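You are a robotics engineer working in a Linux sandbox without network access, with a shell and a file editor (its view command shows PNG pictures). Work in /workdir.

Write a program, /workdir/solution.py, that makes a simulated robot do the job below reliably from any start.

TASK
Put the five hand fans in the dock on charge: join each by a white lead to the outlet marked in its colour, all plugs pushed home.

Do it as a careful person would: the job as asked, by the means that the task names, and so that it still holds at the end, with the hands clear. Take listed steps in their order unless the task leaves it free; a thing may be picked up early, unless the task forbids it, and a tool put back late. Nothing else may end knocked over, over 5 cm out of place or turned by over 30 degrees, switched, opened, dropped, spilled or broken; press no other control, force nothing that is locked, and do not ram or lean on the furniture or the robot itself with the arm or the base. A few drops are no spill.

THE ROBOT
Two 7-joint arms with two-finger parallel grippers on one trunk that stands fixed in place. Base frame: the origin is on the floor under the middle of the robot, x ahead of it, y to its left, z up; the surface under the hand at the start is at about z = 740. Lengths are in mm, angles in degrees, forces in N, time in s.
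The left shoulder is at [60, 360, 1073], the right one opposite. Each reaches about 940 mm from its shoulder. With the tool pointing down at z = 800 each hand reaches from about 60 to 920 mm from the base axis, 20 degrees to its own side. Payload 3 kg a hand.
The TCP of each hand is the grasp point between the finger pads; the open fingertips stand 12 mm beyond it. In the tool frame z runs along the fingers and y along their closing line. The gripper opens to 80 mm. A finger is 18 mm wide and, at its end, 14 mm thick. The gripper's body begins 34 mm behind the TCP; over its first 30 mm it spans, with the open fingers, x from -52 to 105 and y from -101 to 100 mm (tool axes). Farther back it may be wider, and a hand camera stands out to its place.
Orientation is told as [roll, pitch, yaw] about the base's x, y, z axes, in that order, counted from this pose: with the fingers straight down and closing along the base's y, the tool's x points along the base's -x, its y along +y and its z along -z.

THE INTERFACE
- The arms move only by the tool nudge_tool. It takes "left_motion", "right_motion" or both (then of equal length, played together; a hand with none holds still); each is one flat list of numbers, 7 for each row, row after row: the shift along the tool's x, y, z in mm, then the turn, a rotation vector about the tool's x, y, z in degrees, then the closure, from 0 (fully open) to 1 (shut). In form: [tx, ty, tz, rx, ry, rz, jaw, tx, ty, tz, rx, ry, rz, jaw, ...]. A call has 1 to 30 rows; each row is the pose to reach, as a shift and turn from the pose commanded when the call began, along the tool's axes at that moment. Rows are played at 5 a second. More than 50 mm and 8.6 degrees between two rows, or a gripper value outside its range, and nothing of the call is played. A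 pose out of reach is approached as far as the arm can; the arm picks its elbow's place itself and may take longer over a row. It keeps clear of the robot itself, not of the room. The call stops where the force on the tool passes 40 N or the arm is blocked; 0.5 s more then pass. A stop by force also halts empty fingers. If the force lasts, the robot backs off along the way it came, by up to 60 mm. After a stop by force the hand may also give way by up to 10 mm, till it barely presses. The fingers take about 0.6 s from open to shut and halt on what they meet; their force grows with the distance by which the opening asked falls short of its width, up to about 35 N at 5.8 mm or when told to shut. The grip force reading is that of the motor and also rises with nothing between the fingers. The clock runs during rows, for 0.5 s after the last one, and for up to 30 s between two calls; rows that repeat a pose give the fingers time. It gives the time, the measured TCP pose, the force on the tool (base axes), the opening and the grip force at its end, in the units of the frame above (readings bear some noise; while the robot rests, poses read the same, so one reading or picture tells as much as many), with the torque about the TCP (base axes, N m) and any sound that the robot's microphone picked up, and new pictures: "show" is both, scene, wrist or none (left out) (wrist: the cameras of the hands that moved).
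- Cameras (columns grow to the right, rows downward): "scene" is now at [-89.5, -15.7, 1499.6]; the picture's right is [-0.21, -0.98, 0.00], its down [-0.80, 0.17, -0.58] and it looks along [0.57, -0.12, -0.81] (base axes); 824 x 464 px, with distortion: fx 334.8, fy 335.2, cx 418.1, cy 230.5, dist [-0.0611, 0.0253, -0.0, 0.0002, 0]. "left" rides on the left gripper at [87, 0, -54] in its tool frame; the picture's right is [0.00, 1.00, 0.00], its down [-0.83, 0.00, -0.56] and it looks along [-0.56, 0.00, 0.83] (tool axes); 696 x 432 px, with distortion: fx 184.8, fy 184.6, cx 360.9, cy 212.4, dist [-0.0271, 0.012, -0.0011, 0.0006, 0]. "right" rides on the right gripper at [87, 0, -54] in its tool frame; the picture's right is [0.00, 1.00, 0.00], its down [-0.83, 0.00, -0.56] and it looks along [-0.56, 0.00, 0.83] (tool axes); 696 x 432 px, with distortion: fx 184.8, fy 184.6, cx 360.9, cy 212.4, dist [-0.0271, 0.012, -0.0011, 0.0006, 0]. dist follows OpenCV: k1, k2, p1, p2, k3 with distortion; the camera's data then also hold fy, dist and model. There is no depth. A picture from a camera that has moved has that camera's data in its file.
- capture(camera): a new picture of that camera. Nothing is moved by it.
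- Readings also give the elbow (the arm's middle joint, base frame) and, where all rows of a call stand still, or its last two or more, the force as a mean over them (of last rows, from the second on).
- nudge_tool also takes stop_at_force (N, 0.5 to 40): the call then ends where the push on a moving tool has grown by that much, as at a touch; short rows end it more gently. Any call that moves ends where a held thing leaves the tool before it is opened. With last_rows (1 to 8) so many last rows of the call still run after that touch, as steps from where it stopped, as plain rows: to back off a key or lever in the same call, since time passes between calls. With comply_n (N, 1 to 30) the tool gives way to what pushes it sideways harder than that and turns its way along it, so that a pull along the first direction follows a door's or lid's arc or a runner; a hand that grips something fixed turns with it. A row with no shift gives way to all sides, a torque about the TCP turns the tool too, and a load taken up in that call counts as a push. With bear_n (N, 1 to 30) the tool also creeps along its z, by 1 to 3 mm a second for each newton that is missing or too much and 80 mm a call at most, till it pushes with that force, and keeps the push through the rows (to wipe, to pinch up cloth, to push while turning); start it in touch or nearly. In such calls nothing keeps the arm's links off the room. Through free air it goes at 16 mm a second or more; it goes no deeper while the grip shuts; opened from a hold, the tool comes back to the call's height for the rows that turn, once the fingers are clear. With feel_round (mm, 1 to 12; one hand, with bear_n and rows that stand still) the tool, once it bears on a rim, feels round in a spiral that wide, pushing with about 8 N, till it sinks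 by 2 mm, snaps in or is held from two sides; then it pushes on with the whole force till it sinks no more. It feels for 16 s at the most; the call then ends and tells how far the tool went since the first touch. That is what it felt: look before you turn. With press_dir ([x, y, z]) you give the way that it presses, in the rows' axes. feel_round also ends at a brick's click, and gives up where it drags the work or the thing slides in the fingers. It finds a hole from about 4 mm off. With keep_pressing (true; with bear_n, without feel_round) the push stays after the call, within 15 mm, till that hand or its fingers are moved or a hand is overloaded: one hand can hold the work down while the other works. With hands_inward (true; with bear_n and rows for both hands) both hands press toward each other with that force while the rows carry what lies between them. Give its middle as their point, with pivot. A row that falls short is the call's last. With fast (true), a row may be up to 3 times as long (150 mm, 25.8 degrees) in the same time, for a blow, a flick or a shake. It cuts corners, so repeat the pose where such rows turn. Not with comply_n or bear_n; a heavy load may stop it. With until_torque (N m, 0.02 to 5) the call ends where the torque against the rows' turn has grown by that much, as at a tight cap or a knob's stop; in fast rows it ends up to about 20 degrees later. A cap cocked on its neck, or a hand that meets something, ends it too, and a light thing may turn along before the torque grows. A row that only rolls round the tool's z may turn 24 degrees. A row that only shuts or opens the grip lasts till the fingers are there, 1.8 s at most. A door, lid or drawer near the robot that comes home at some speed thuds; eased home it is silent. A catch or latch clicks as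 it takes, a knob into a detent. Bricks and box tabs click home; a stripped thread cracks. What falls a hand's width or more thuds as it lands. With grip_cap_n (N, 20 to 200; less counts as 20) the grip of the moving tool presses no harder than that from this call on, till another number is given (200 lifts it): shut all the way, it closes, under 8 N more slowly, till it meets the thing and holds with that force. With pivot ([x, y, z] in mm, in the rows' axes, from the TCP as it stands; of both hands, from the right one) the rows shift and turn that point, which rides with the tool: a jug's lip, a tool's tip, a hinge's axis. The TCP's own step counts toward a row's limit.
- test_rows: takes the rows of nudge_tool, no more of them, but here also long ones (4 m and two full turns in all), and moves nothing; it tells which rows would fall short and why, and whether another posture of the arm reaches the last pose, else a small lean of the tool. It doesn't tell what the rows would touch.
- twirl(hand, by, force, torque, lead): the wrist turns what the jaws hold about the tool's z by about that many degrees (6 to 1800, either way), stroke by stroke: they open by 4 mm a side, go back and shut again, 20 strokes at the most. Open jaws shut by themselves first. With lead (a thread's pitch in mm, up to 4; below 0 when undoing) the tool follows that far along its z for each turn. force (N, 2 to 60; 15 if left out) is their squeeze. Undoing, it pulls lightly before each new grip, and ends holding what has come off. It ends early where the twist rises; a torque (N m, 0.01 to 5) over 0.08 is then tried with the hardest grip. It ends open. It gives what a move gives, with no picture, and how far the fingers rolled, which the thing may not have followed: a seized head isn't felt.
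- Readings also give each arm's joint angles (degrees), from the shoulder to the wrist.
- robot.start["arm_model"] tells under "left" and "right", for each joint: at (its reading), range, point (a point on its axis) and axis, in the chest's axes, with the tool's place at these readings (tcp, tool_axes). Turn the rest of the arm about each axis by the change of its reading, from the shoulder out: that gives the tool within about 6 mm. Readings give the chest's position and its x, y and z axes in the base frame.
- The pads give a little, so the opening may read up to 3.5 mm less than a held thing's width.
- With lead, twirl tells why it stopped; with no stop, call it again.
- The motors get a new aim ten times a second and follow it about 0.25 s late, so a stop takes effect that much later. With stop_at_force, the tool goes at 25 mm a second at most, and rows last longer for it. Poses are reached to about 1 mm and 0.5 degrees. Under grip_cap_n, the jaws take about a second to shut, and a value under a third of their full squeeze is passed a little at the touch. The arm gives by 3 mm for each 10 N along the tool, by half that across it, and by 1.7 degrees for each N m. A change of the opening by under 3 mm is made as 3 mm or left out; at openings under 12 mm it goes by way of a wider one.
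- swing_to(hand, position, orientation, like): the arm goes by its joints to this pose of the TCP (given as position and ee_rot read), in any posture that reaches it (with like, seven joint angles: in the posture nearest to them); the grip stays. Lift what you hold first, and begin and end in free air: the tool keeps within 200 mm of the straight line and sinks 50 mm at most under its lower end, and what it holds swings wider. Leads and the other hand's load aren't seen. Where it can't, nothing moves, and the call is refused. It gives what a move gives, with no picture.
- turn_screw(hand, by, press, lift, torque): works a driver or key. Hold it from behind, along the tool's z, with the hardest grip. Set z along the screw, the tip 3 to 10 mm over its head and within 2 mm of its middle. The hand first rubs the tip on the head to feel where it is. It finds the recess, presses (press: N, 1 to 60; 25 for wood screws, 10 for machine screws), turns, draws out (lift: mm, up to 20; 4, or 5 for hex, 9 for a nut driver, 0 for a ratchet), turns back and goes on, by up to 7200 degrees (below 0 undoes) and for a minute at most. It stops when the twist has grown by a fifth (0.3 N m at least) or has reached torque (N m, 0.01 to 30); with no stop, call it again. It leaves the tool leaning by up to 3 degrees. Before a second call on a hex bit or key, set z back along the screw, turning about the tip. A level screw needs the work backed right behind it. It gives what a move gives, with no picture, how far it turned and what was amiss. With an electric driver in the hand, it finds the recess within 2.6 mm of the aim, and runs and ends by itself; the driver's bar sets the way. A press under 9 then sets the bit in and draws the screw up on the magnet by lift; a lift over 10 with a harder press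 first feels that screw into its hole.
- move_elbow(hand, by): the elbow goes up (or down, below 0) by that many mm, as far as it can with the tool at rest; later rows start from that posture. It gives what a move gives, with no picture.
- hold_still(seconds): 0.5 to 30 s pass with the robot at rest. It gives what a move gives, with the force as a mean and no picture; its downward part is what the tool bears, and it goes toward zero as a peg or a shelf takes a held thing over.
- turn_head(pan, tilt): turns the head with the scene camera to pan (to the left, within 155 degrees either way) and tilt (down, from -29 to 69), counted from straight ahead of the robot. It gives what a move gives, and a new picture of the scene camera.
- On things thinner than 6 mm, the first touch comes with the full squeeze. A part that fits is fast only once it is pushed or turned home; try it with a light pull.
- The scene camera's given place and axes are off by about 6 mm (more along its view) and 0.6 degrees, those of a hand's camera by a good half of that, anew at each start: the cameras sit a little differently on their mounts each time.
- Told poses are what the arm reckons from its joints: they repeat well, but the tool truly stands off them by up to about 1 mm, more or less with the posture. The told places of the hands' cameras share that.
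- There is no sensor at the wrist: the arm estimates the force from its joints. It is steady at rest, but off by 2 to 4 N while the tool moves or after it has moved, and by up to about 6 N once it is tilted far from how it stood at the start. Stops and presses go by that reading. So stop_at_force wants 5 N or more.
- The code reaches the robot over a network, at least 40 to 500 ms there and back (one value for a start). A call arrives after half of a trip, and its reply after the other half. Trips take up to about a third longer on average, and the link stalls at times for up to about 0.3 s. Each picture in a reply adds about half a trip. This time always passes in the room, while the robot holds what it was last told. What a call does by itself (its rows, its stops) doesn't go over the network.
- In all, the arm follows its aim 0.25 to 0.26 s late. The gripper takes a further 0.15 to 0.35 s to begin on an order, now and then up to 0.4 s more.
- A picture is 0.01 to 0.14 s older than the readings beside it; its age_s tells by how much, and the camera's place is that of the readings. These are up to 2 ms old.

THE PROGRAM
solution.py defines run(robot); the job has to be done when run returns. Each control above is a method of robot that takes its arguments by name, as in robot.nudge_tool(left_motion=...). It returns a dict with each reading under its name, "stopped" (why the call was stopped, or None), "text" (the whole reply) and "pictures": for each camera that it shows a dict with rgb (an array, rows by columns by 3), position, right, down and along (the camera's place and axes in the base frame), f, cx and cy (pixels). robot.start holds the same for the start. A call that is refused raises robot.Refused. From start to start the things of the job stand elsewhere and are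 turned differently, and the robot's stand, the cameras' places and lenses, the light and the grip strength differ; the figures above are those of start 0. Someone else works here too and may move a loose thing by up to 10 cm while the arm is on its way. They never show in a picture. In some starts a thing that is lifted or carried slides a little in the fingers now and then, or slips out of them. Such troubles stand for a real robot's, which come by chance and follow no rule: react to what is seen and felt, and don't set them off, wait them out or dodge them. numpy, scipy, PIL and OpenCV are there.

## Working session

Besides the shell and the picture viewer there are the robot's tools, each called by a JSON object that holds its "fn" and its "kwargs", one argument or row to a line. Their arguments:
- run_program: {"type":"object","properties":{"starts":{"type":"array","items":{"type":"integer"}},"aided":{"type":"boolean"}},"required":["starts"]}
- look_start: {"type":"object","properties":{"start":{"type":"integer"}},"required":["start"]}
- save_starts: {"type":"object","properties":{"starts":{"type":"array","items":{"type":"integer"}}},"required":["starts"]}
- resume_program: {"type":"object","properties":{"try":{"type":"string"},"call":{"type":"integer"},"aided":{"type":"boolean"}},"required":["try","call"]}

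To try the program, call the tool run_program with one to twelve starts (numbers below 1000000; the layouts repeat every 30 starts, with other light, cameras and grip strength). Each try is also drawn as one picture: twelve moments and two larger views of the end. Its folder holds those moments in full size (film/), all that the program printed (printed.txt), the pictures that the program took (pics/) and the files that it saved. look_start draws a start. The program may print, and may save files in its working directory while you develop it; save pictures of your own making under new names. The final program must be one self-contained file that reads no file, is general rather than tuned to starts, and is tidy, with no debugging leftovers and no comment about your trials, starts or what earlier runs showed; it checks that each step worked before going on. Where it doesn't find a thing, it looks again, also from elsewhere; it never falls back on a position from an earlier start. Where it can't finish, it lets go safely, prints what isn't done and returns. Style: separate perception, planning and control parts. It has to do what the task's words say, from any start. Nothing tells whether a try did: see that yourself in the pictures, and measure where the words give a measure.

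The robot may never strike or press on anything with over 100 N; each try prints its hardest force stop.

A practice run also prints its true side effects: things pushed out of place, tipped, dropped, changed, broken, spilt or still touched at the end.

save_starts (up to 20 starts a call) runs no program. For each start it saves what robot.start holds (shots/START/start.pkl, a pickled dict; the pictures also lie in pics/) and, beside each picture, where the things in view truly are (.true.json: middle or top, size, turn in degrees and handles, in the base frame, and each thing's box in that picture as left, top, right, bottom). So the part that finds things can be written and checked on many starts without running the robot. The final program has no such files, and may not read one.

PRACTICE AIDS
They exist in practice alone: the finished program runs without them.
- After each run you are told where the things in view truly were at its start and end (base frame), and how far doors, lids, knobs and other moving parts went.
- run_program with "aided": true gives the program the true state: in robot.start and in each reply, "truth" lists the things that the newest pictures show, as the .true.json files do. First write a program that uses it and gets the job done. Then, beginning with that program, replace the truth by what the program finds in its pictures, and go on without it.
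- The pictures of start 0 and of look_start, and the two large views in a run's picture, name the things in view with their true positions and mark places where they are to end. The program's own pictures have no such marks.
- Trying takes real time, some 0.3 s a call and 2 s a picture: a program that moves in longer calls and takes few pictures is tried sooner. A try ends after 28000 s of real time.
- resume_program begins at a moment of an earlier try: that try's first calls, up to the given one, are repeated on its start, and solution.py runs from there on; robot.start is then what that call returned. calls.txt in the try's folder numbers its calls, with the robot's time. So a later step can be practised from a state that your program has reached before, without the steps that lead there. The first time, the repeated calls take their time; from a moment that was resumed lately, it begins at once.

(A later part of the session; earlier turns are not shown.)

View /workdir/v/m.png

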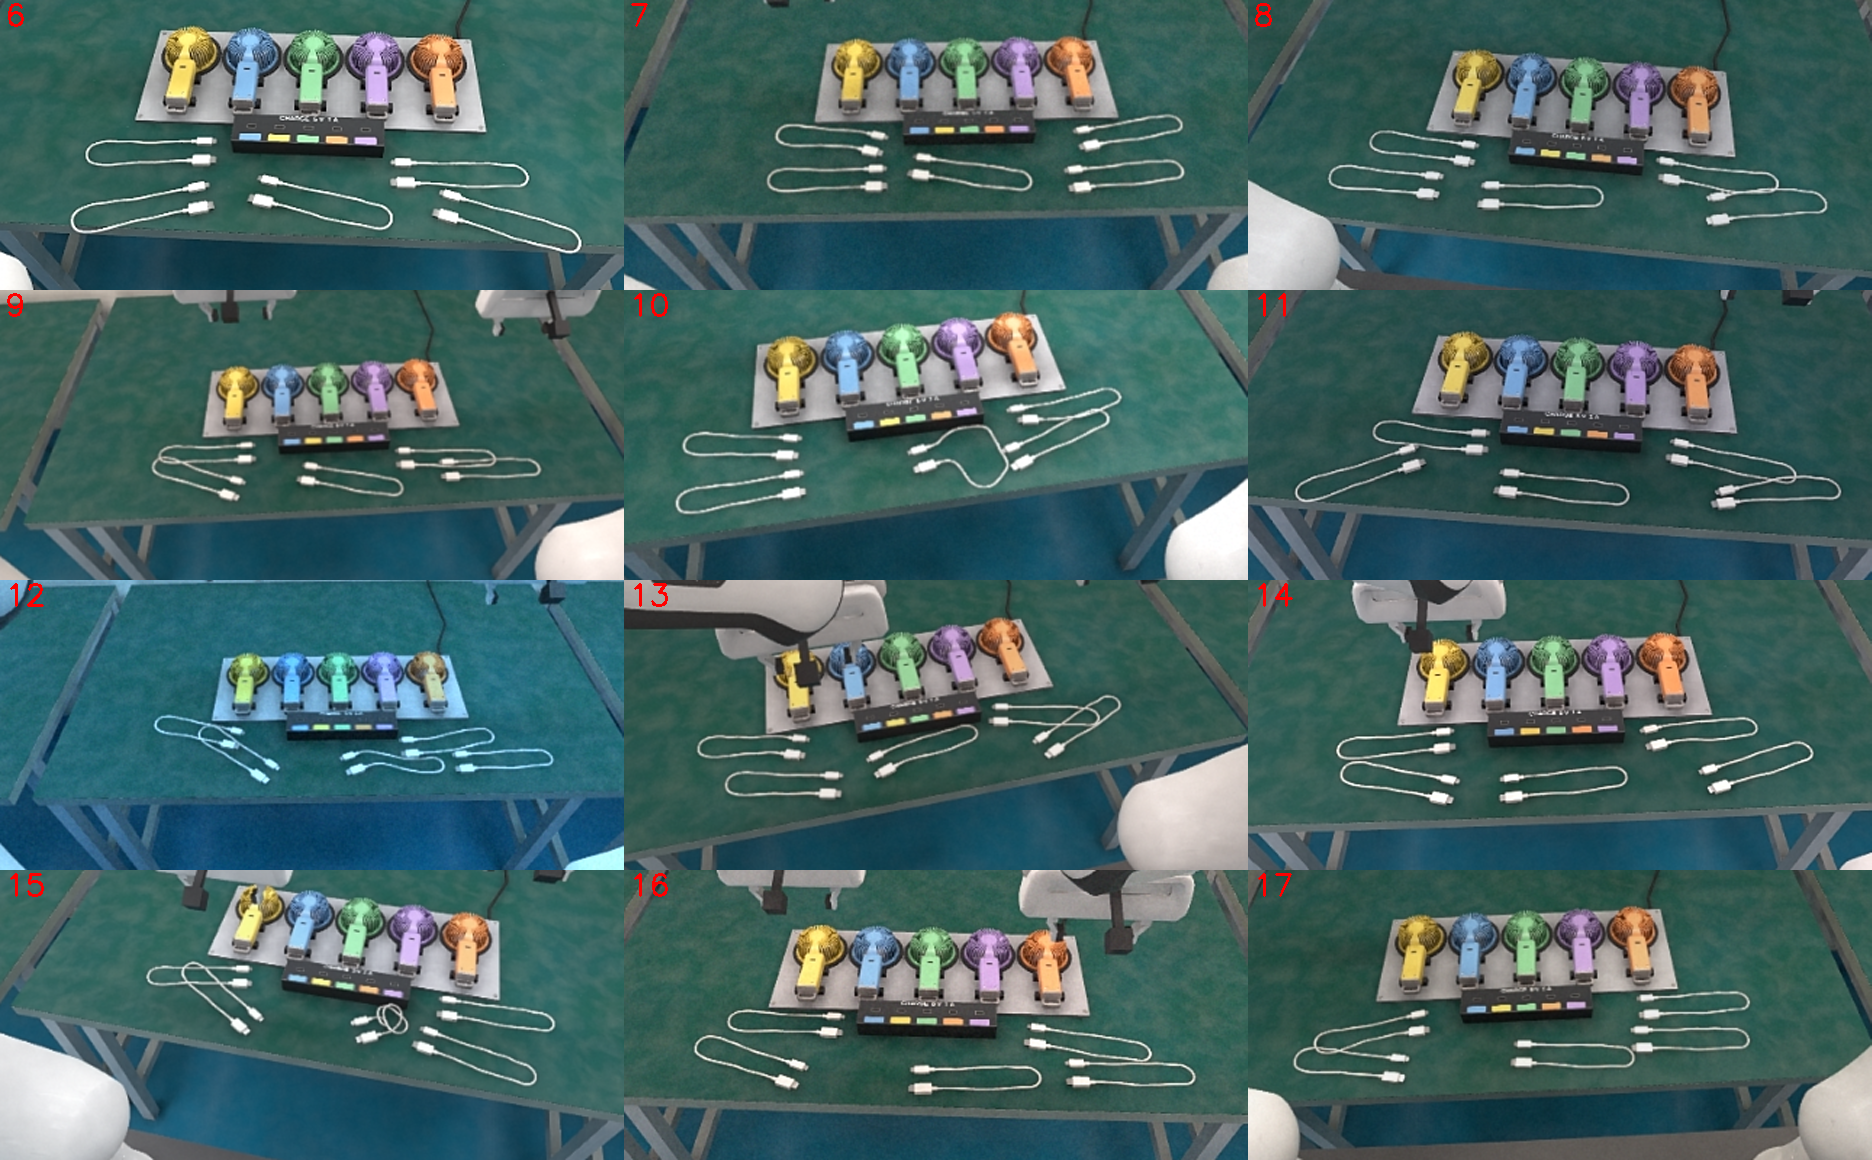

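View /workdir/v/m2.png

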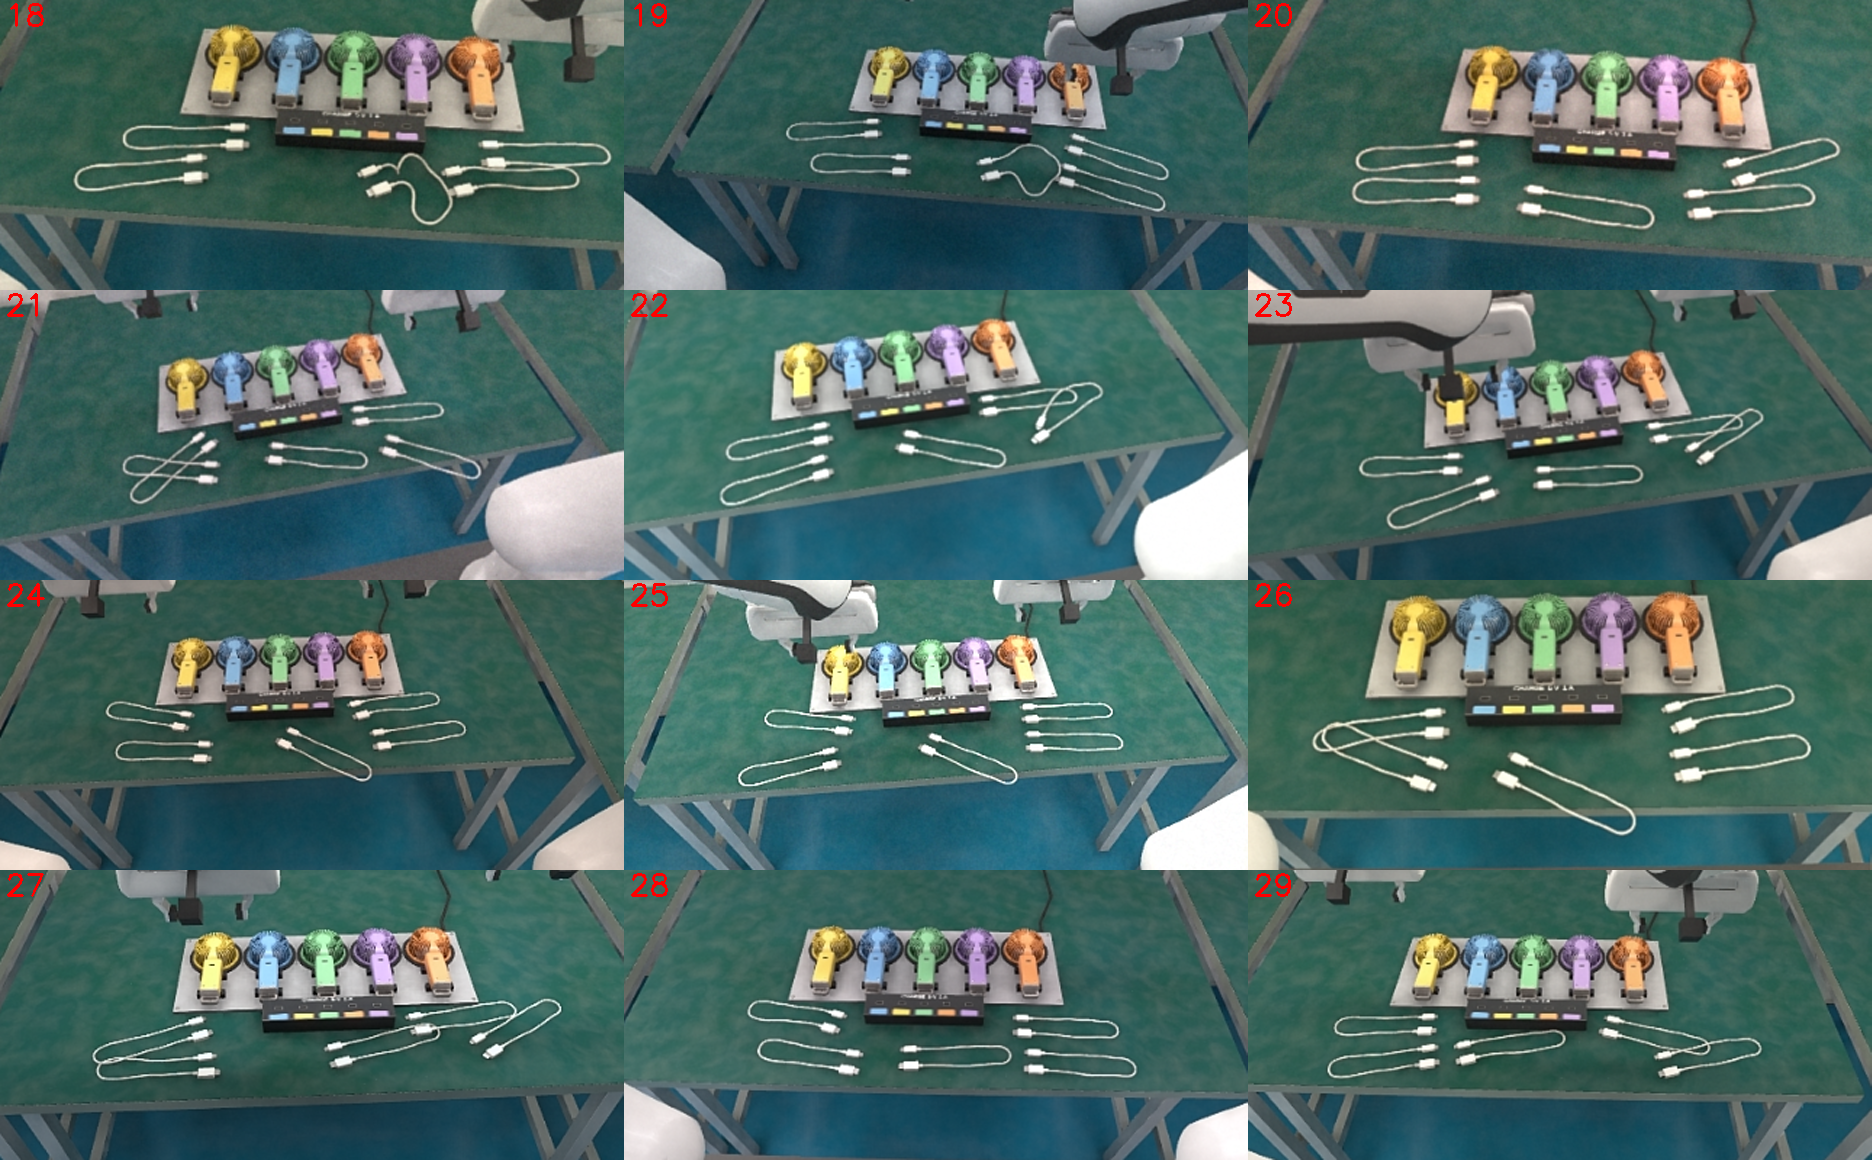

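```bash
cd /workdir; cat > lib0.py <<'E'
import numpy as np, cv2, pickle, time
from scipy.spatial.transform import Rotation as Rot
R0=np.diag([-1.,1,-1])
def rot_from(rpy): return Rot.from_euler('xyz',rpy,degrees=True).as_matrix()@R0
def rpy_from(R): return Rot.from_matrix(R@R0.T).as_euler('xyz',degrees=True)
def rv(v): return Rot.from_rotvec(np.array(v,float),degrees=True).as_matrix()
def unit(v): v=np.array(v,float); return v/np.linalg.norm(v)
class Bot:
    def __init__(s,robot):
        s.r=robot; s.st=robot.start; s.jaw={h:1-robot.start[h+'_grip_width']/80 for h in('left','right')}; s.log=[]
        s.jaw={h:min(1,max(0,v)) for h,v in s.jaw.items()}
    def pose(s,h): return np.array(s.st[h+'_position'],float),rot_from(s.st[h+'_ee_rot'])
    def rows(s,h,p,R,jaw,step=40,ang=8):
        p0,Rc=s.pose(h); d=Rc.T@(np.array(p,float)-p0); w=Rot.from_matrix(Rc.T@R).as_rotvec(degrees=True)
        n=max(1,int(np.ceil(max(np.linalg.norm(d)/step,np.linalg.norm(w)/ang))))
        return d,w,n
    def move(s,h,p,R=None,jaw=None,step=40,ang=8,hold=1,**kw):
        if R is None: R=s.pose(h)[1]
        if jaw is not None: s.jaw[h]=jaw
        while True:
            d,w,n=s.rows(h,p,R,jaw,step,ang)
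            m=min(n,30-hold); rows=[]
            for i in list(range(1,m+1))+[m]*hold: rows+=list(d*i/n)+list(w*i/n)+[s.jaw[h]]
            s.st=s.r.nudge_tool(**{h+'_motion':[float(x) for x in rows]},**kw)
            if s.st['stopped']: print('STOP',s.st['stopped'])
            if m==n or s.st['stopped']: return s.st
    def cap(s,cam,tag=''):
        r=s.r.capture(camera=cam); s.log.append((tag,cam,r,s.st)); return r['pictures'][cam]
    def save(s,name='log.pkl'): pickle.dump(s.log,open(name,'wb'))
def look(cam,tgt,right):
    """tool pose that puts the wrist camera at cam, looking at tgt"""
    a=unit(np.array(tgt,float)-cam); r=unit(np.array(right,float)-a*np.dot(a,right)); d=np.cross(a,r)
    C=np.array([[0,1,0],[-.8266,0,-.5628],[-.5628,0,.8266]]).T
    R=np.array([r,d,a]).T@C.T
    u,_,vt=np.linalg.svd(R);R=u@vt
    return np.array(cam,float)-R@np.array([87,0,-54.]),R
E
cat > solution.py <<'E'
exec(open('/workdir/lib0.py').read())
def run(robot):
    b=Bot(robot); t0=time.time()
    print(robot.start['truth'])
    b.move('right',[500,-450,1000],rot_from([0,0,0]))
    for tag,p,rpy in [('a',[560,-10,900],[0,0,0]),('b',[560,-10,830],[0,0,0]),('c',[590,-10,830],[0,34,0]),('d',[680,-10,840],[0,0,0]),('e',[680,100,850],[0,20,0]),
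        ('f',[520,167,790],[0,0,0]),('g',[500,120,780],[0,0,-90]),('h',[500,120,775],[0,0,90]),('i',[500,100,900],[0,0,0])]:
        r=b.move('left',p,rot_from(rpy)); print(tag,r['text'],time.time()-t0); b.cap('left',tag)
    b.save()
E
```

```text
(no output)
```

{"fn": "run_program", "kwargs": {
  "starts": [1],
  "aided": true
}}

```text
start 1: the program ran to its end; ended at 23 s after 19 calls; force stops 1, the hardest at 52 N; side effects: none; picture: runs/004_start1/film.png
truly, at the start (base frame, mm): white lead middle [512.0, 276.0, 742.0]; large plug middle [489.0, 167.0, 744.0], turned 178.0 degrees; small plug middle [527.0, 166.0, 744.0], turned 178.0 degrees; white lead middle [392.0, 355.0, 742.0]; large plug middle [431.0, 252.0, 744.0], turned -149.0 degrees; small plug middle [464.0, 271.0, 744.0], turned -149.0 degrees; white lead middle [457.0, 0.0, 742.0]; large plug middle [414.0, 100.0, 744.0], turned 19.0 degrees; small plug middle [450.0, 113.0, 744.0], turned 19.0 degrees; white lead middle [508.0, -308.0, 742.0]; large plug middle [488.0, -199.0, 744.0], turned 0.0 degrees; small plug middle [526.0, -198.0, 744.0], turned 0.0 degrees; white lead middle [434.0, -386.0, 742.0]; large plug middle [406.0, -278.0, 744.0], turned 5.0 degrees; small plug middle [444.0, -275.0, 744.0], turned 5.0 degrees; yellow hand fan middle [647.0, 210.0, 769.0], turned -90.0 degrees
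truly, at the end (base frame, mm): white lead middle [512.0, 276.0, 742.0]; large plug middle [489.0, 167.0, 744.0], turned 178.0 degrees; small plug middle [527.0, 166.0, 744.0], turned 178.0 degrees; white lead middle [392.0, 355.0, 742.0]; large plug middle [431.0, 252.0, 744.0], turned -149.0 degrees; small plug middle [464.0, 271.0, 744.0], turned -149.0 degrees; white lead middle [457.0, 0.0, 742.0]; large plug middle [414.0, 100.0, 744.0], turned 19.0 degrees; small plug middle [450.0, 113.0, 744.0], turned 19.0 degrees; white lead middle [508.0, -308.0, 742.0]; large plug middle [488.0, -199.0, 744.0], turned 0.0 degrees; small plug middle [526.0, -198.0, 744.0], turned 0.0 degrees; white lead middle [434.0, -386.0, 742.0]; large plug middle [406.0, -278.0, 744.0], turned 5.0 degrees; small plug middle [444.0, -275.0, 744.0], turned 5.0 degrees; blue hand fan middle [647.0, 100.0, 769.0], turned -90.0 degrees
sition: [500.1, -450.0, 1000.1]
right_ee_rot: [0.1, 0.0, -0.2]
right_contact_force: [1.1, -1.7, -0.7]
right_moment: [0.22, 0.13, 0.01]
right_grip_width: 80.1
right_finger_force: 0.0
right_joint angles: [-4.5, -11.5, -7.1, 142.8, -1.7, 48.6, -10.0]
right_elbow: [76.1, -371.1, 1399.0]
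left joints allow a turn about the tool's z of: [190.0, -220.0]
chest position: [-0.1, 0.0, 1073.1]
chest axes: [[1.0, 0.0, 0.0], [0.0, 1.0, 0.0], [0.0, 0.0, 1.0]]
head pan, tilt: [-0.7, 51.3] 6.388540267944336
STOP stopped in row 6 (left hand): the force on the tool passed its limit at 52 N (the readings are from after the stop); the commanded pose is now the measured one
h t: 18.4
left_position: [510.2, 138.8, 780.8]
left_ee_rot: [0.1, 0.6, -119.5]
left_contact_force: [2.5, 1.0, 0.5]
left_moment: [0.04, 0.06, 0.09]
left_grip_width: 80.1
left_finger_force: 0.1
left_joint angles: [-4.7, 29.1, 26.5, 133.7, -34.8, 23.4, -68.2]
left_elbow: [280.0, 340.9, 1313.0]
right_position: [500.2, -449.7, 1000.2]
right_ee_rot: [0.1, 0.0, -0.2]
right_contact_force: [0.4, -1.1, 0.6]
right_moment: [0.09, 0.03, -0.02]
right_grip_width: 80.1
right_finger_force: 0.1
right_joint angles: [-4.5, -11.5, -7.1, 142.8, -1.7, 48.6, -10.1]
right_elbow: [75.8, -371.9, 1399.0]
left joints allow a turn about the tool's z of: [160.0, -260.0]
chest position: [0.1, 0.3, 1073.1]
chest axes: [[1.0, -0.0001, -0.0002], [0.0001, 1.0, -0.0004], [0.0002, 0.0004, 1.0]]
head pan, tilt: [-0.7, 51.3]
stops so far: 1, the hardest at 52 N
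stopped in row 6 (left hand): the force on the tool passed its limit at 52 N (the readings are from after the stop); the commanded pose is now the measured one 7.389246702194214
i t: 22.4
left_position: [499.3, 99.8, 899.9]
left_ee_rot: [0.1, 0.1, -0.6]
left_contact_force: [0.3, 0.8, -0.5]
left_moment: [-0.15, 0.07, 0.05]
left_grip_width: 80.1
left_finger_force: 0.1
left_joint angles: [11.9, 9.8, 18.5, 135.0, -5.3, 35.9, 33.7]
left_elbow: [183.2, 307.1, 1370.9]
right_position: [499.8, -450.3, 1000.0]
right_ee_rot: [0.1, 0.0, -0.2]
right_contact_force: [-0.4, -1.3, 0.0]
right_moment: [0.09, -0.08, 0.06]
right_grip_width: 80.1
right_finger_force: 0.1
right_joint angles: [-4.5, -11.5, -7.1, 142.8, -1.7, 48.6, -10.1]
right_elbow: [75.8, -371.9, 1399.0]
left joints allow a turn about the tool's z of: [280.0, -90.0]
chest position: [-0.1, 0.0, 1073.1]
chest axes: [[1.0, 0.0, 0.0], [0.0, 1.0, 0.0], [0.0, 0.0, 1.0]]
head pan, tilt: [-0.7, 51.3]
stops so far: 1, the hardest at 52 N 8.563714265823364
```

```bash
cd /workdir; ls -R runs/004_start1 | head -80; cat runs/004_start1/calls.txt | cut -c1-200| head -30; grep -v '^left\|^right\|^chest\|^head' runs/004_start1/printed.txt | cut -c1-300; ls
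```

```text
runs/004_start1:
calls.txt
film
film.png
log.pkl
pics
printed.txt
solution.py

runs/004_start1/film:
00_0s.png
01_0s.png
02_5s.png
03_5s.png
04_11s.png
05_11s.png
06_17s.png
07_17s.png
08_22s.png
09_22s.png
10_23s.png
11_23s.png

runs/004_start1/pics:
000_left.json
000_left.png
000_right.json
000_right.png
000_scene.json
000_scene.png
003_left.json
003_left.png
006_left.json
006_left.png
008_left.json
008_left.png
010_left.json
010_left.png
013_left.json
013_left.png
015_left.json
015_left.png
018_left.json
018_left.png
020_left.json
020_left.png
023_left.json
023_left.png
1 1.8 s nudge_tool
2 4.0 s nudge_tool
3 4.1 s capture
4 5.4 s nudge_tool
5 5.5 s capture
6 7.4 s nudge_tool
7 7.5 s capture
8 9.4 s nudge_tool
9 9.5 s capture
10 11.0 s nudge_tool
11 11.1 s capture
12 13.1 s nudge_tool
13 13.2 s capture
14 16.5 s nudge_tool
15 16.6 s capture
16 18.4 s nudge_tool
17 18.6 s capture
18 22.4 s nudge_tool
19 22.6 s capture
[{'name': 'white lead', 'centre': [512.0, 276.0, 742.0], 'corners': [[532.0, 346.0, 742.0], [499.0, 346.0, 742.0], [490.0, 189.0, 744.0], [527.0, 185.0, 744.0]], 'top_z': 745.0}, {'name': 'large plug', 'centre': [489.0, 167.0, 744.0], 'size': [17.0, 9.0, 46.0], 'yaw': 178.0, 'tilt': 90, 'foot_top_z'
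a t: 4.0
b t: 5.4
c t: 7.4
d t: 9.4
e t: 11.0
f t: 13.1
g t: 16.5
STOP stopped in row 6 (left hand): the force on the tool passed its limit at 52 N (the readings are from after the stop); the commanded pose is now the measured one
h t: 18.4
stops so far: 1, the hardest at 52 N
stopped in row 6 (left hand): the force on the tool passed its limit at 52 N (the readings are from after the stop); the commanded pose is now the measured one 7.389246702194214
i t: 22.4
stops so far: 1, the hardest at 52 N 8.563714265823364
lib0.py
mont.py
pics
runs
shots
solution.py
start0
v
```

View /workdir/runs/004_start1/film.png

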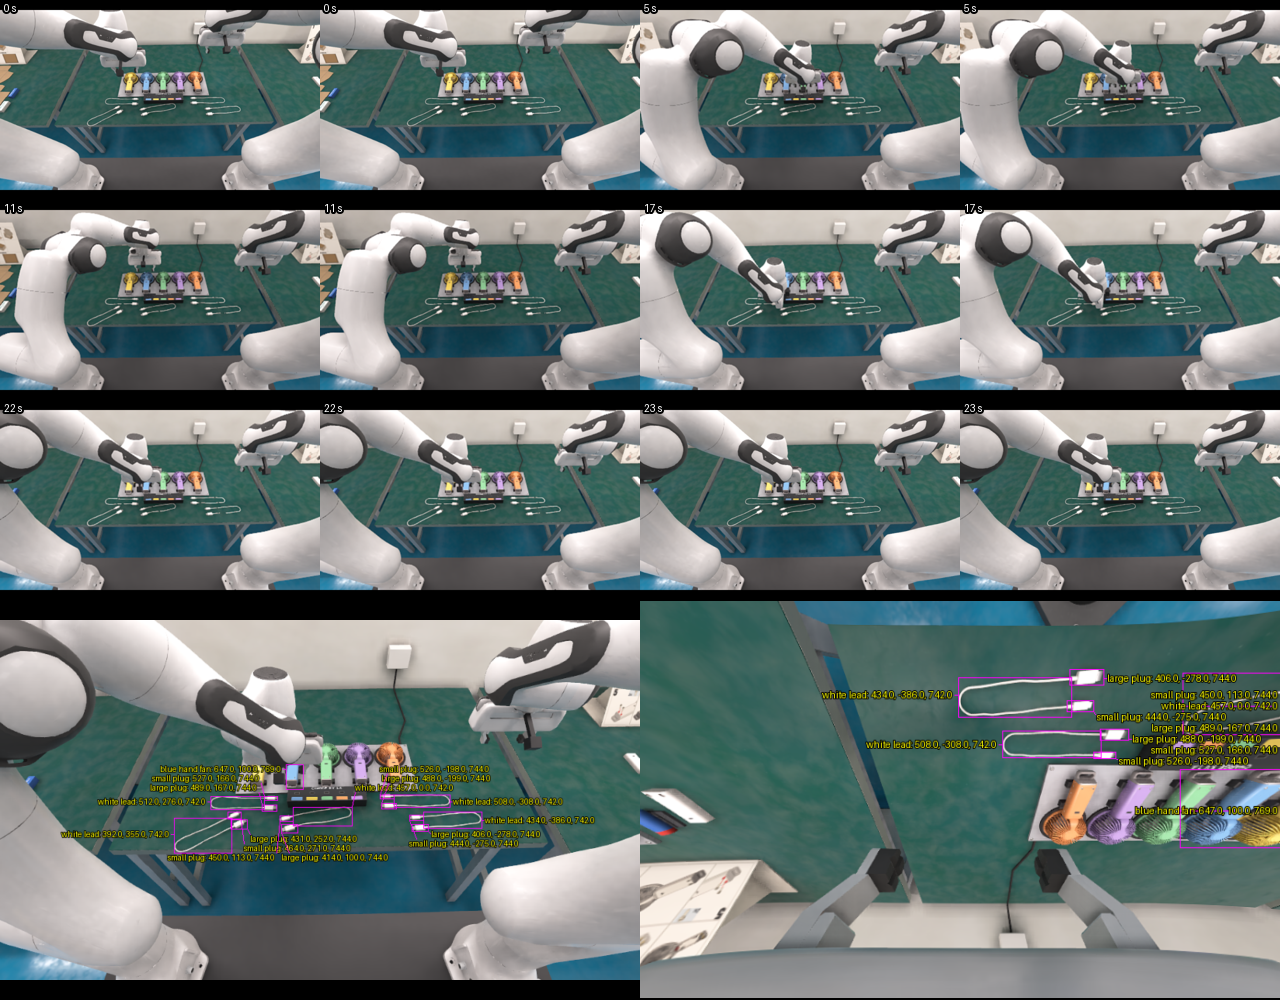

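```bash
cd /workdir; cat > tile.py <<'E'
import cv2,numpy as np,sys
# tile.py out cols scale crop(x0,y0,x1,y1|-) files...
out,cols,sc,crop=sys.argv[1],int(sys.argv[2]),float(sys.argv[3]),sys.argv[4]
ims=[]
for f in sys.argv[5:]:
    im=cv2.imread(f)
    if crop!='-':
        x0,y0,x1,y1=map(int,crop.split(',')); im=im[y0:y1,x0:x1]
    im=cv2.resize(im,None,fx=sc,fy=sc,interpolation=cv2.INTER_CUBIC if sc>1 else cv2.INTER_AREA)
    cv2.putText(im,f.split('/')[-1][:-4],(3,14),0,.5,(0,0,255),1); ims.append(im)
H=max(i.shape[0] for i in ims);W=max(i.shape[1] for i in ims)
ims=[cv2.copyMakeBorder(i,0,H-i.shape[0],0,W-i.shape[1],0) for i in ims]
while len(ims)%cols: ims.append(ims[0]*0)
cv2.imwrite(out,np.vstack([np.hstack(ims[i:i+cols]) for i in range(0,len(ims),cols)]))
E
cd runs/004_start1/pics; python3 /workdir/tile.py /workdir/v/m.png 2 1.3 0,0,696,360 006_left.png 008_left.png 010_left.png 013_left.png 015_left.png 018_left.png
```

```text
(no output)
```

View /workdir/v/m.png

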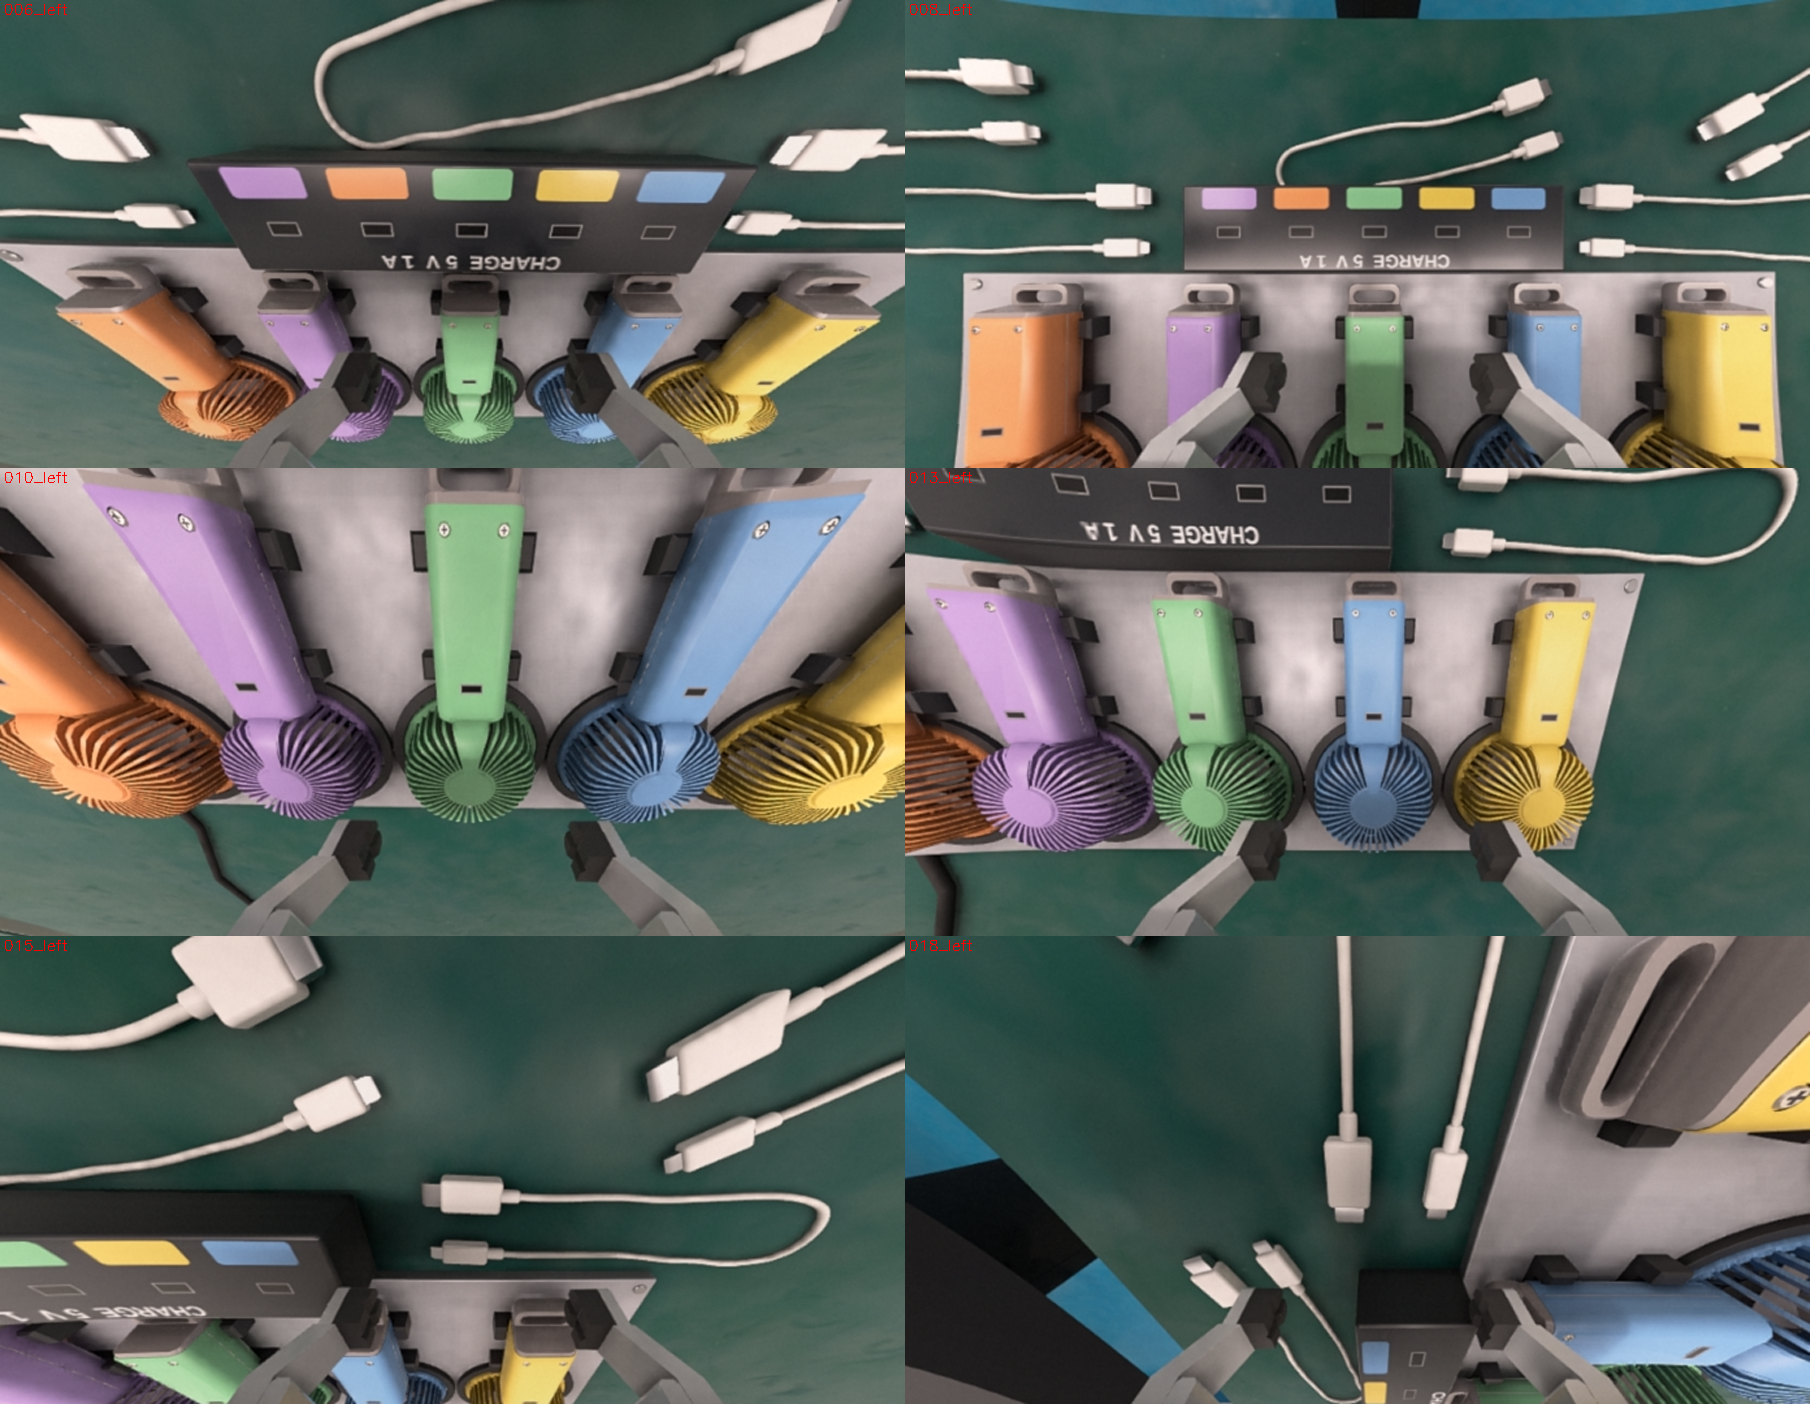

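```bash
cd /workdir; cat >> lib0.py <<'E'
def proj(c,P):
    P=np.asarray(P,float); d=P-c['position']; z=d@c['along']; x=d@c['right']/z; y=d@c['down']/z
    k1,k2,p1,p2,k3=c['dist']; r2=x*x+y*y; k=1+r2*(k1+r2*(k2+r2*k3))
    return np.stack([c['cx']+c['f']*(x*k+2*p1*x*y+p2*(r2+2*x*x)),c['cy']+c['fy']*(y*k+p1*(r2+2*y*y)+2*p2*x*y)],-1)
def ortho(c,o,ux,uy,w,h,res):
    X,Y=np.meshgrid(np.arange(w/res)*res,np.arange(h/res)*res)
    P=np.array(o,float)+X[...,None]*np.array(ux,float)+Y[...,None]*np.array(uy,float)
    m=proj(c,P).astype(np.float32); im=cv2.remap(c['rgb'],m[...,0],m[...,1],cv2.INTER_CUBIC)
    im[((P-c['position'])@c['along'])<=0]=0
    return im
def grid(im,res,x0,y0,sx,sy,step=10):
    im=np.ascontiguousarray(im[...,::-1]); o=im.copy()
    for i in range(0,int(im.shape[1]*res)+1,step):
        cv2.line(o,(int(round(i/res)),0),(int(round(i/res)),im.shape[0]),(0,255,255),1)
    for i in range(0,int(im.shape[0]*res)+1,step):
        cv2.line(o,(0,int(round(i/res))),(im.shape[1],int(round(i/res))),(0,255,255),1)
    im=cv2.addWeighted(im,.75,o,.25,0)
    for i in range(0,int(im.shape[1]*res)+1,step): cv2.putText(im,str(int(x0+sx*i)),(int(i/res)+2,10),0,.35,(0,0,255),1)
    for i in range(0,int(im.shape[0]*res)+1,step): cv2.putText(im,str(int(y0+sy*i)),(0,int(i/res)-2),0,.35,(0,0,255),1)
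    return im
E
cat > solution.py <<'E'
exec(open('/workdir/lib0.py').read())
def run(robot):
    b=Bot(robot); t0=time.time()
    b.move('right',[550,-400,1050],rot_from([0,0,0]))
    b.move('left',[550,100,1000],rot_from([0,0,0]),jaw=0.75)
    p,R=look(np.array([520,-170,1035.]),[520,100,1035],[1,0,0])
    print(p,rpy_from(R))
    r=b.move('right',p,R); print(r['right_position'],r['right_ee_rot']); b.cap('right','side')
    b.move('left',[550,30,1000],rot_from([0,0,-90]),jaw=0.75); b.cap('right','back')
    b.move('left',[550,30,1000],rot_from([0,0,-90]),jaw=0); b.cap('right','back open')
    b.move('right',[550,-400,1050],rot_from([0,0,0]))
    # close views of plugs and sockets
    for tag,cam,tgt,rt in [('plug',[470,200,800],[470,262,744],[-1,0,0]),('plugtop',[440,245,810],[445,250,744],[0,1,0]),('hub',[490,-10,850],[515,-10,775],[0,1,0])]:
        p,R=look(np.array(cam,float),tgt,rt); print(tag,p,rpy_from(R))
        b.move('left',p+[0,0,120],R,jaw=1)
        r=b.move('left',p+[0,0,20],R,step=15); b.cap('left',tag)
        b.move('left',p+[0,0,120],R)
    b.save()
E
```

```text
(no output)
```

{"fn": "run_program", "kwargs": {
  "starts": [1]
}}

```text
start 1: the program ran to its end; ended at 41 s after 21 calls; force stops 1, the hardest at 59 N; side effects: none; picture: runs/005_start1/film.png
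truly, at the start (base frame, mm): white lead middle [512.0, 276.0, 742.0]; large plug middle [489.0, 167.0, 744.0], turned 178.0 degrees; small plug middle [527.0, 166.0, 744.0], turned 178.0 degrees; white lead middle [392.0, 355.0, 742.0]; large plug middle [431.0, 252.0, 744.0], turned -149.0 degrees; small plug middle [464.0, 271.0, 744.0], turned -149.0 degrees; white lead middle [457.0, 0.0, 742.0]; large plug middle [414.0, 100.0, 744.0], turned 19.0 degrees; small plug middle [450.0, 113.0, 744.0], turned 19.0 degrees; white lead middle [508.0, -308.0, 742.0]; large plug middle [488.0, -199.0, 744.0], turned 0.0 degrees; small plug middle [526.0, -198.0, 744.0], turned 0.0 degrees; white lead middle [434.0, -386.0, 742.0]; large plug middle [406.0, -278.0, 744.0], turned 5.0 degrees; small plug middle [444.0, -275.0, 744.0], turned 5.0 degrees; yellow hand fan middle [647.0, 210.0, 769.0], turned -90.0 degrees
truly, at the end (base frame, mm): white lead middle [512.0, 275.0, 742.0]; large plug middle [489.0, 167.0, 744.0], turned 177.0 degrees; small plug middle [527.0, 166.0, 744.0], turned 178.0 degrees; white lead middle [392.0, 355.0, 742.0]; large plug middle [431.0, 252.0, 744.0], turned -149.0 degrees; white lead middle [457.0, 0.0, 742.0]; large plug middle [414.0, 100.0, 744.0], turned 19.0 degrees; small plug middle [450.0, 113.0, 744.0], turned 19.0 degrees; white lead middle [508.0, -308.0, 742.0]; large plug middle [488.0, -199.0, 744.0], turned 0.0 degrees; small plug middle [526.0, -198.0, 744.0], turned 0.0 degrees; white lead middle [434.0, -386.0, 742.0]; large plug middle [406.0, -278.0, 744.0], turned 5.0 degrees; small plug middle [444.0, -275.0, 744.0], turned 5.0 degrees; green hand fan middle [647.0, -10.0, 769.0], turned -90.0 degrees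; blue hand fan middle [647.0, 100.0, 769.0], turned -90.0 degrees
[520.         -76.40053352 993.47723668] [180.          55.75056393  90.        ]
[519.7, -76.5, 993.1] [-179.8, 55.9, 90.3]
plug [470.         297.29254909 768.07571626] [ 1.27222187e-14 -1.36614018e+01  9.00000000e+01]
plugtop [488.45463955 252.05051971 720.06981553] [ 4.96615678 29.81178234  2.80055272]
STOP stopped in row 8 (left hand): the force on the tool passed its limit at 59 N (the readings are from after the stop); the commanded pose is now the measured one
hub [558.99070224 -10.         774.33440012] [ 0.         15.81448725  0.        ]
```

```bash
cd /workdir; cat > a1.py <<'E'
exec(open('lib0.py').read())
L=pickle.load(open('runs/005_start1/log.pkl','rb'))
tag,cam,r,st=L[0]; c=r['pictures'][cam]; p=np.array(st['left_position']); R=rot_from(st['left_ee_rot'])
a=grid(ortho(c,p+R@[-120,0,-200],R[:,0],R[:,2],260,230,.3),.3,-120,-200,1,1,20)
tag,cam,r,st=L[1]; c=r['pictures'][cam]; p=np.array(st['left_position']); R=rot_from(st['left_ee_rot'])
print(R, c['position'])
b=grid(ortho(c,p+R@[0,-130,-200],R[:,1],R[:,2],260,230,.3),.3,-130,-200,1,1,20)
cv2.imwrite('v/m.png',np.hstack([a,b]))
E
python3 a1.py; ls runs/005_start1/pics/*png
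```

```text
[[-1.74532837e-03  9.99984769e-01 -5.23595586e-03]
 [ 9.99998477e-01  1.74530444e-03 -9.13847620e-06]
 [ 4.33680869e-19 -5.23596383e-03 -9.99986292e-01]] [ 519.6 -169.5 1034. ]
runs/005_start1/pics/000_left.png
runs/005_start1/pics/000_right.png
runs/005_start1/pics/000_scene.png
runs/005_start1/pics/005_right.png
runs/005_start1/pics/007_right.png
runs/005_start1/pics/010_right.png
runs/005_start1/pics/015_left.png
runs/005_start1/pics/020_left.png
runs/005_start1/pics/025_left.png
```

View /workdir/v/m.png

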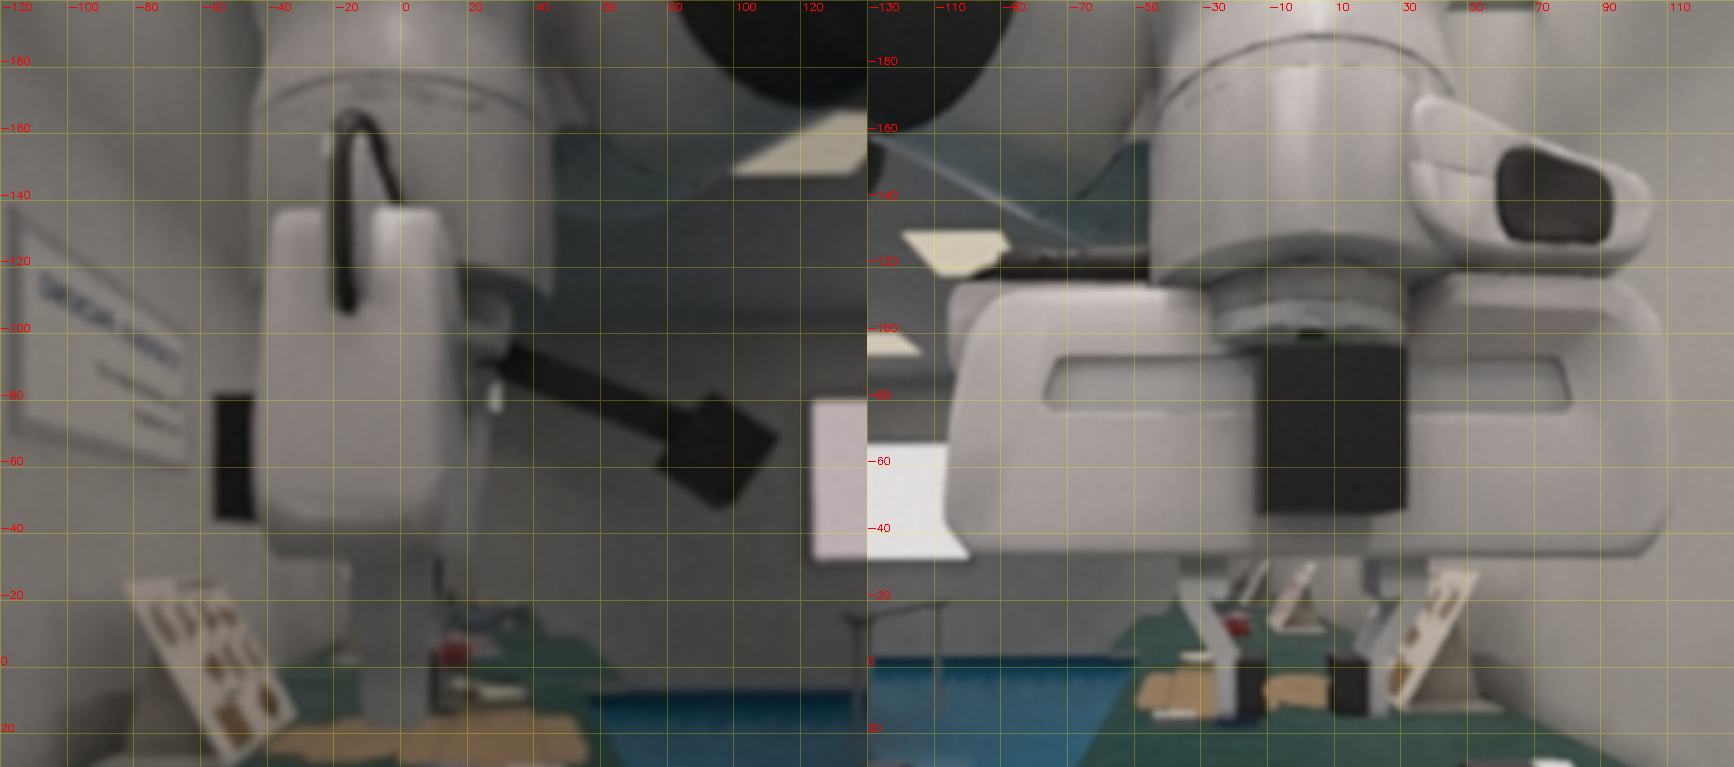

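```bash
cd /workdir; cat > a2.py <<'E'
exec(open('lib0.py').read())
L=pickle.load(open('runs/004_start1/log.pkl','rb'))
C={t:r['pictures'][cam] for t,cam,r,st in L}
L=pickle.load(open('runs/005_start1/log.pkl','rb'))
C.update({t:r['pictures'][cam] for t,cam,r,st in L})
def ncc(a,b):
    a=a.mean(-1);b=b.mean(-1);a=a-a.mean();b=b-b.mean();return (a*b).sum()/np.sqrt((a*a).sum()*(b*b).sum())
for name,box,views in [('hub',(500,-60,45,100),['b','c','hub','i']),('fan',(625,-25,22,30),['c','d','e','a'])]:
  for i in range(4):
    for j in range(i):
        sc=[(ncc(*[ortho(C[v],[box[0],box[1],z],[1,0,0],[0,1,0],box[2],box[3],.25) for v in (views[i],views[j])]),z) for z in np.arange(760,800,.5)]
        print(name,views[i],views[j],max(sc))
a=grid(ortho(C['c'],[480,-130,778],[0,1,0],[1,0,0],240,80,.2),.2,-130,480,1,1,10)
b=grid(ortho(C['d'],[560,-130,786],[0,1,0],[1,0,0],240,100,.2),.2,-130,560,1,1,10)
c=grid(ortho(C['f'],[460,120,747],[0,1,0],[1,0,0],120,85,.1),.1,120,460,1,1,5)
cv2.imwrite('v/m.png',np.vstack([a,b,c]))
E
python3 a2.py
```

```text
hub c b (np.float64(0.7273621039788031), np.float64(774.5))
hub hub b (np.float64(0.8688463510712052), np.float64(776.0))
hub hub c (np.float64(0.5882603040718803), np.float64(774.0))
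hub i b (np.float64(0.7698397944503445), np.float64(775.5))
hub i c (np.float64(0.8247659058018086), np.float64(774.0))
hub i hub (np.float64(0.6869816933422734), np.float64(774.5))
fan d c (np.float64(0.9077840610972606), np.float64(785.0))
fan e c (np.float64(0.8638152095203461), np.float64(783.0))
fan e d (np.float64(0.9250721346073734), np.float64(783.0))
fan a c (np.float64(0.9575052909947), np.float64(777.0))
fan a d (np.float64(0.9558214186247235), np.float64(780.5))
fan a e (np.float64(0.8943392912333576), np.float64(781.5))
```

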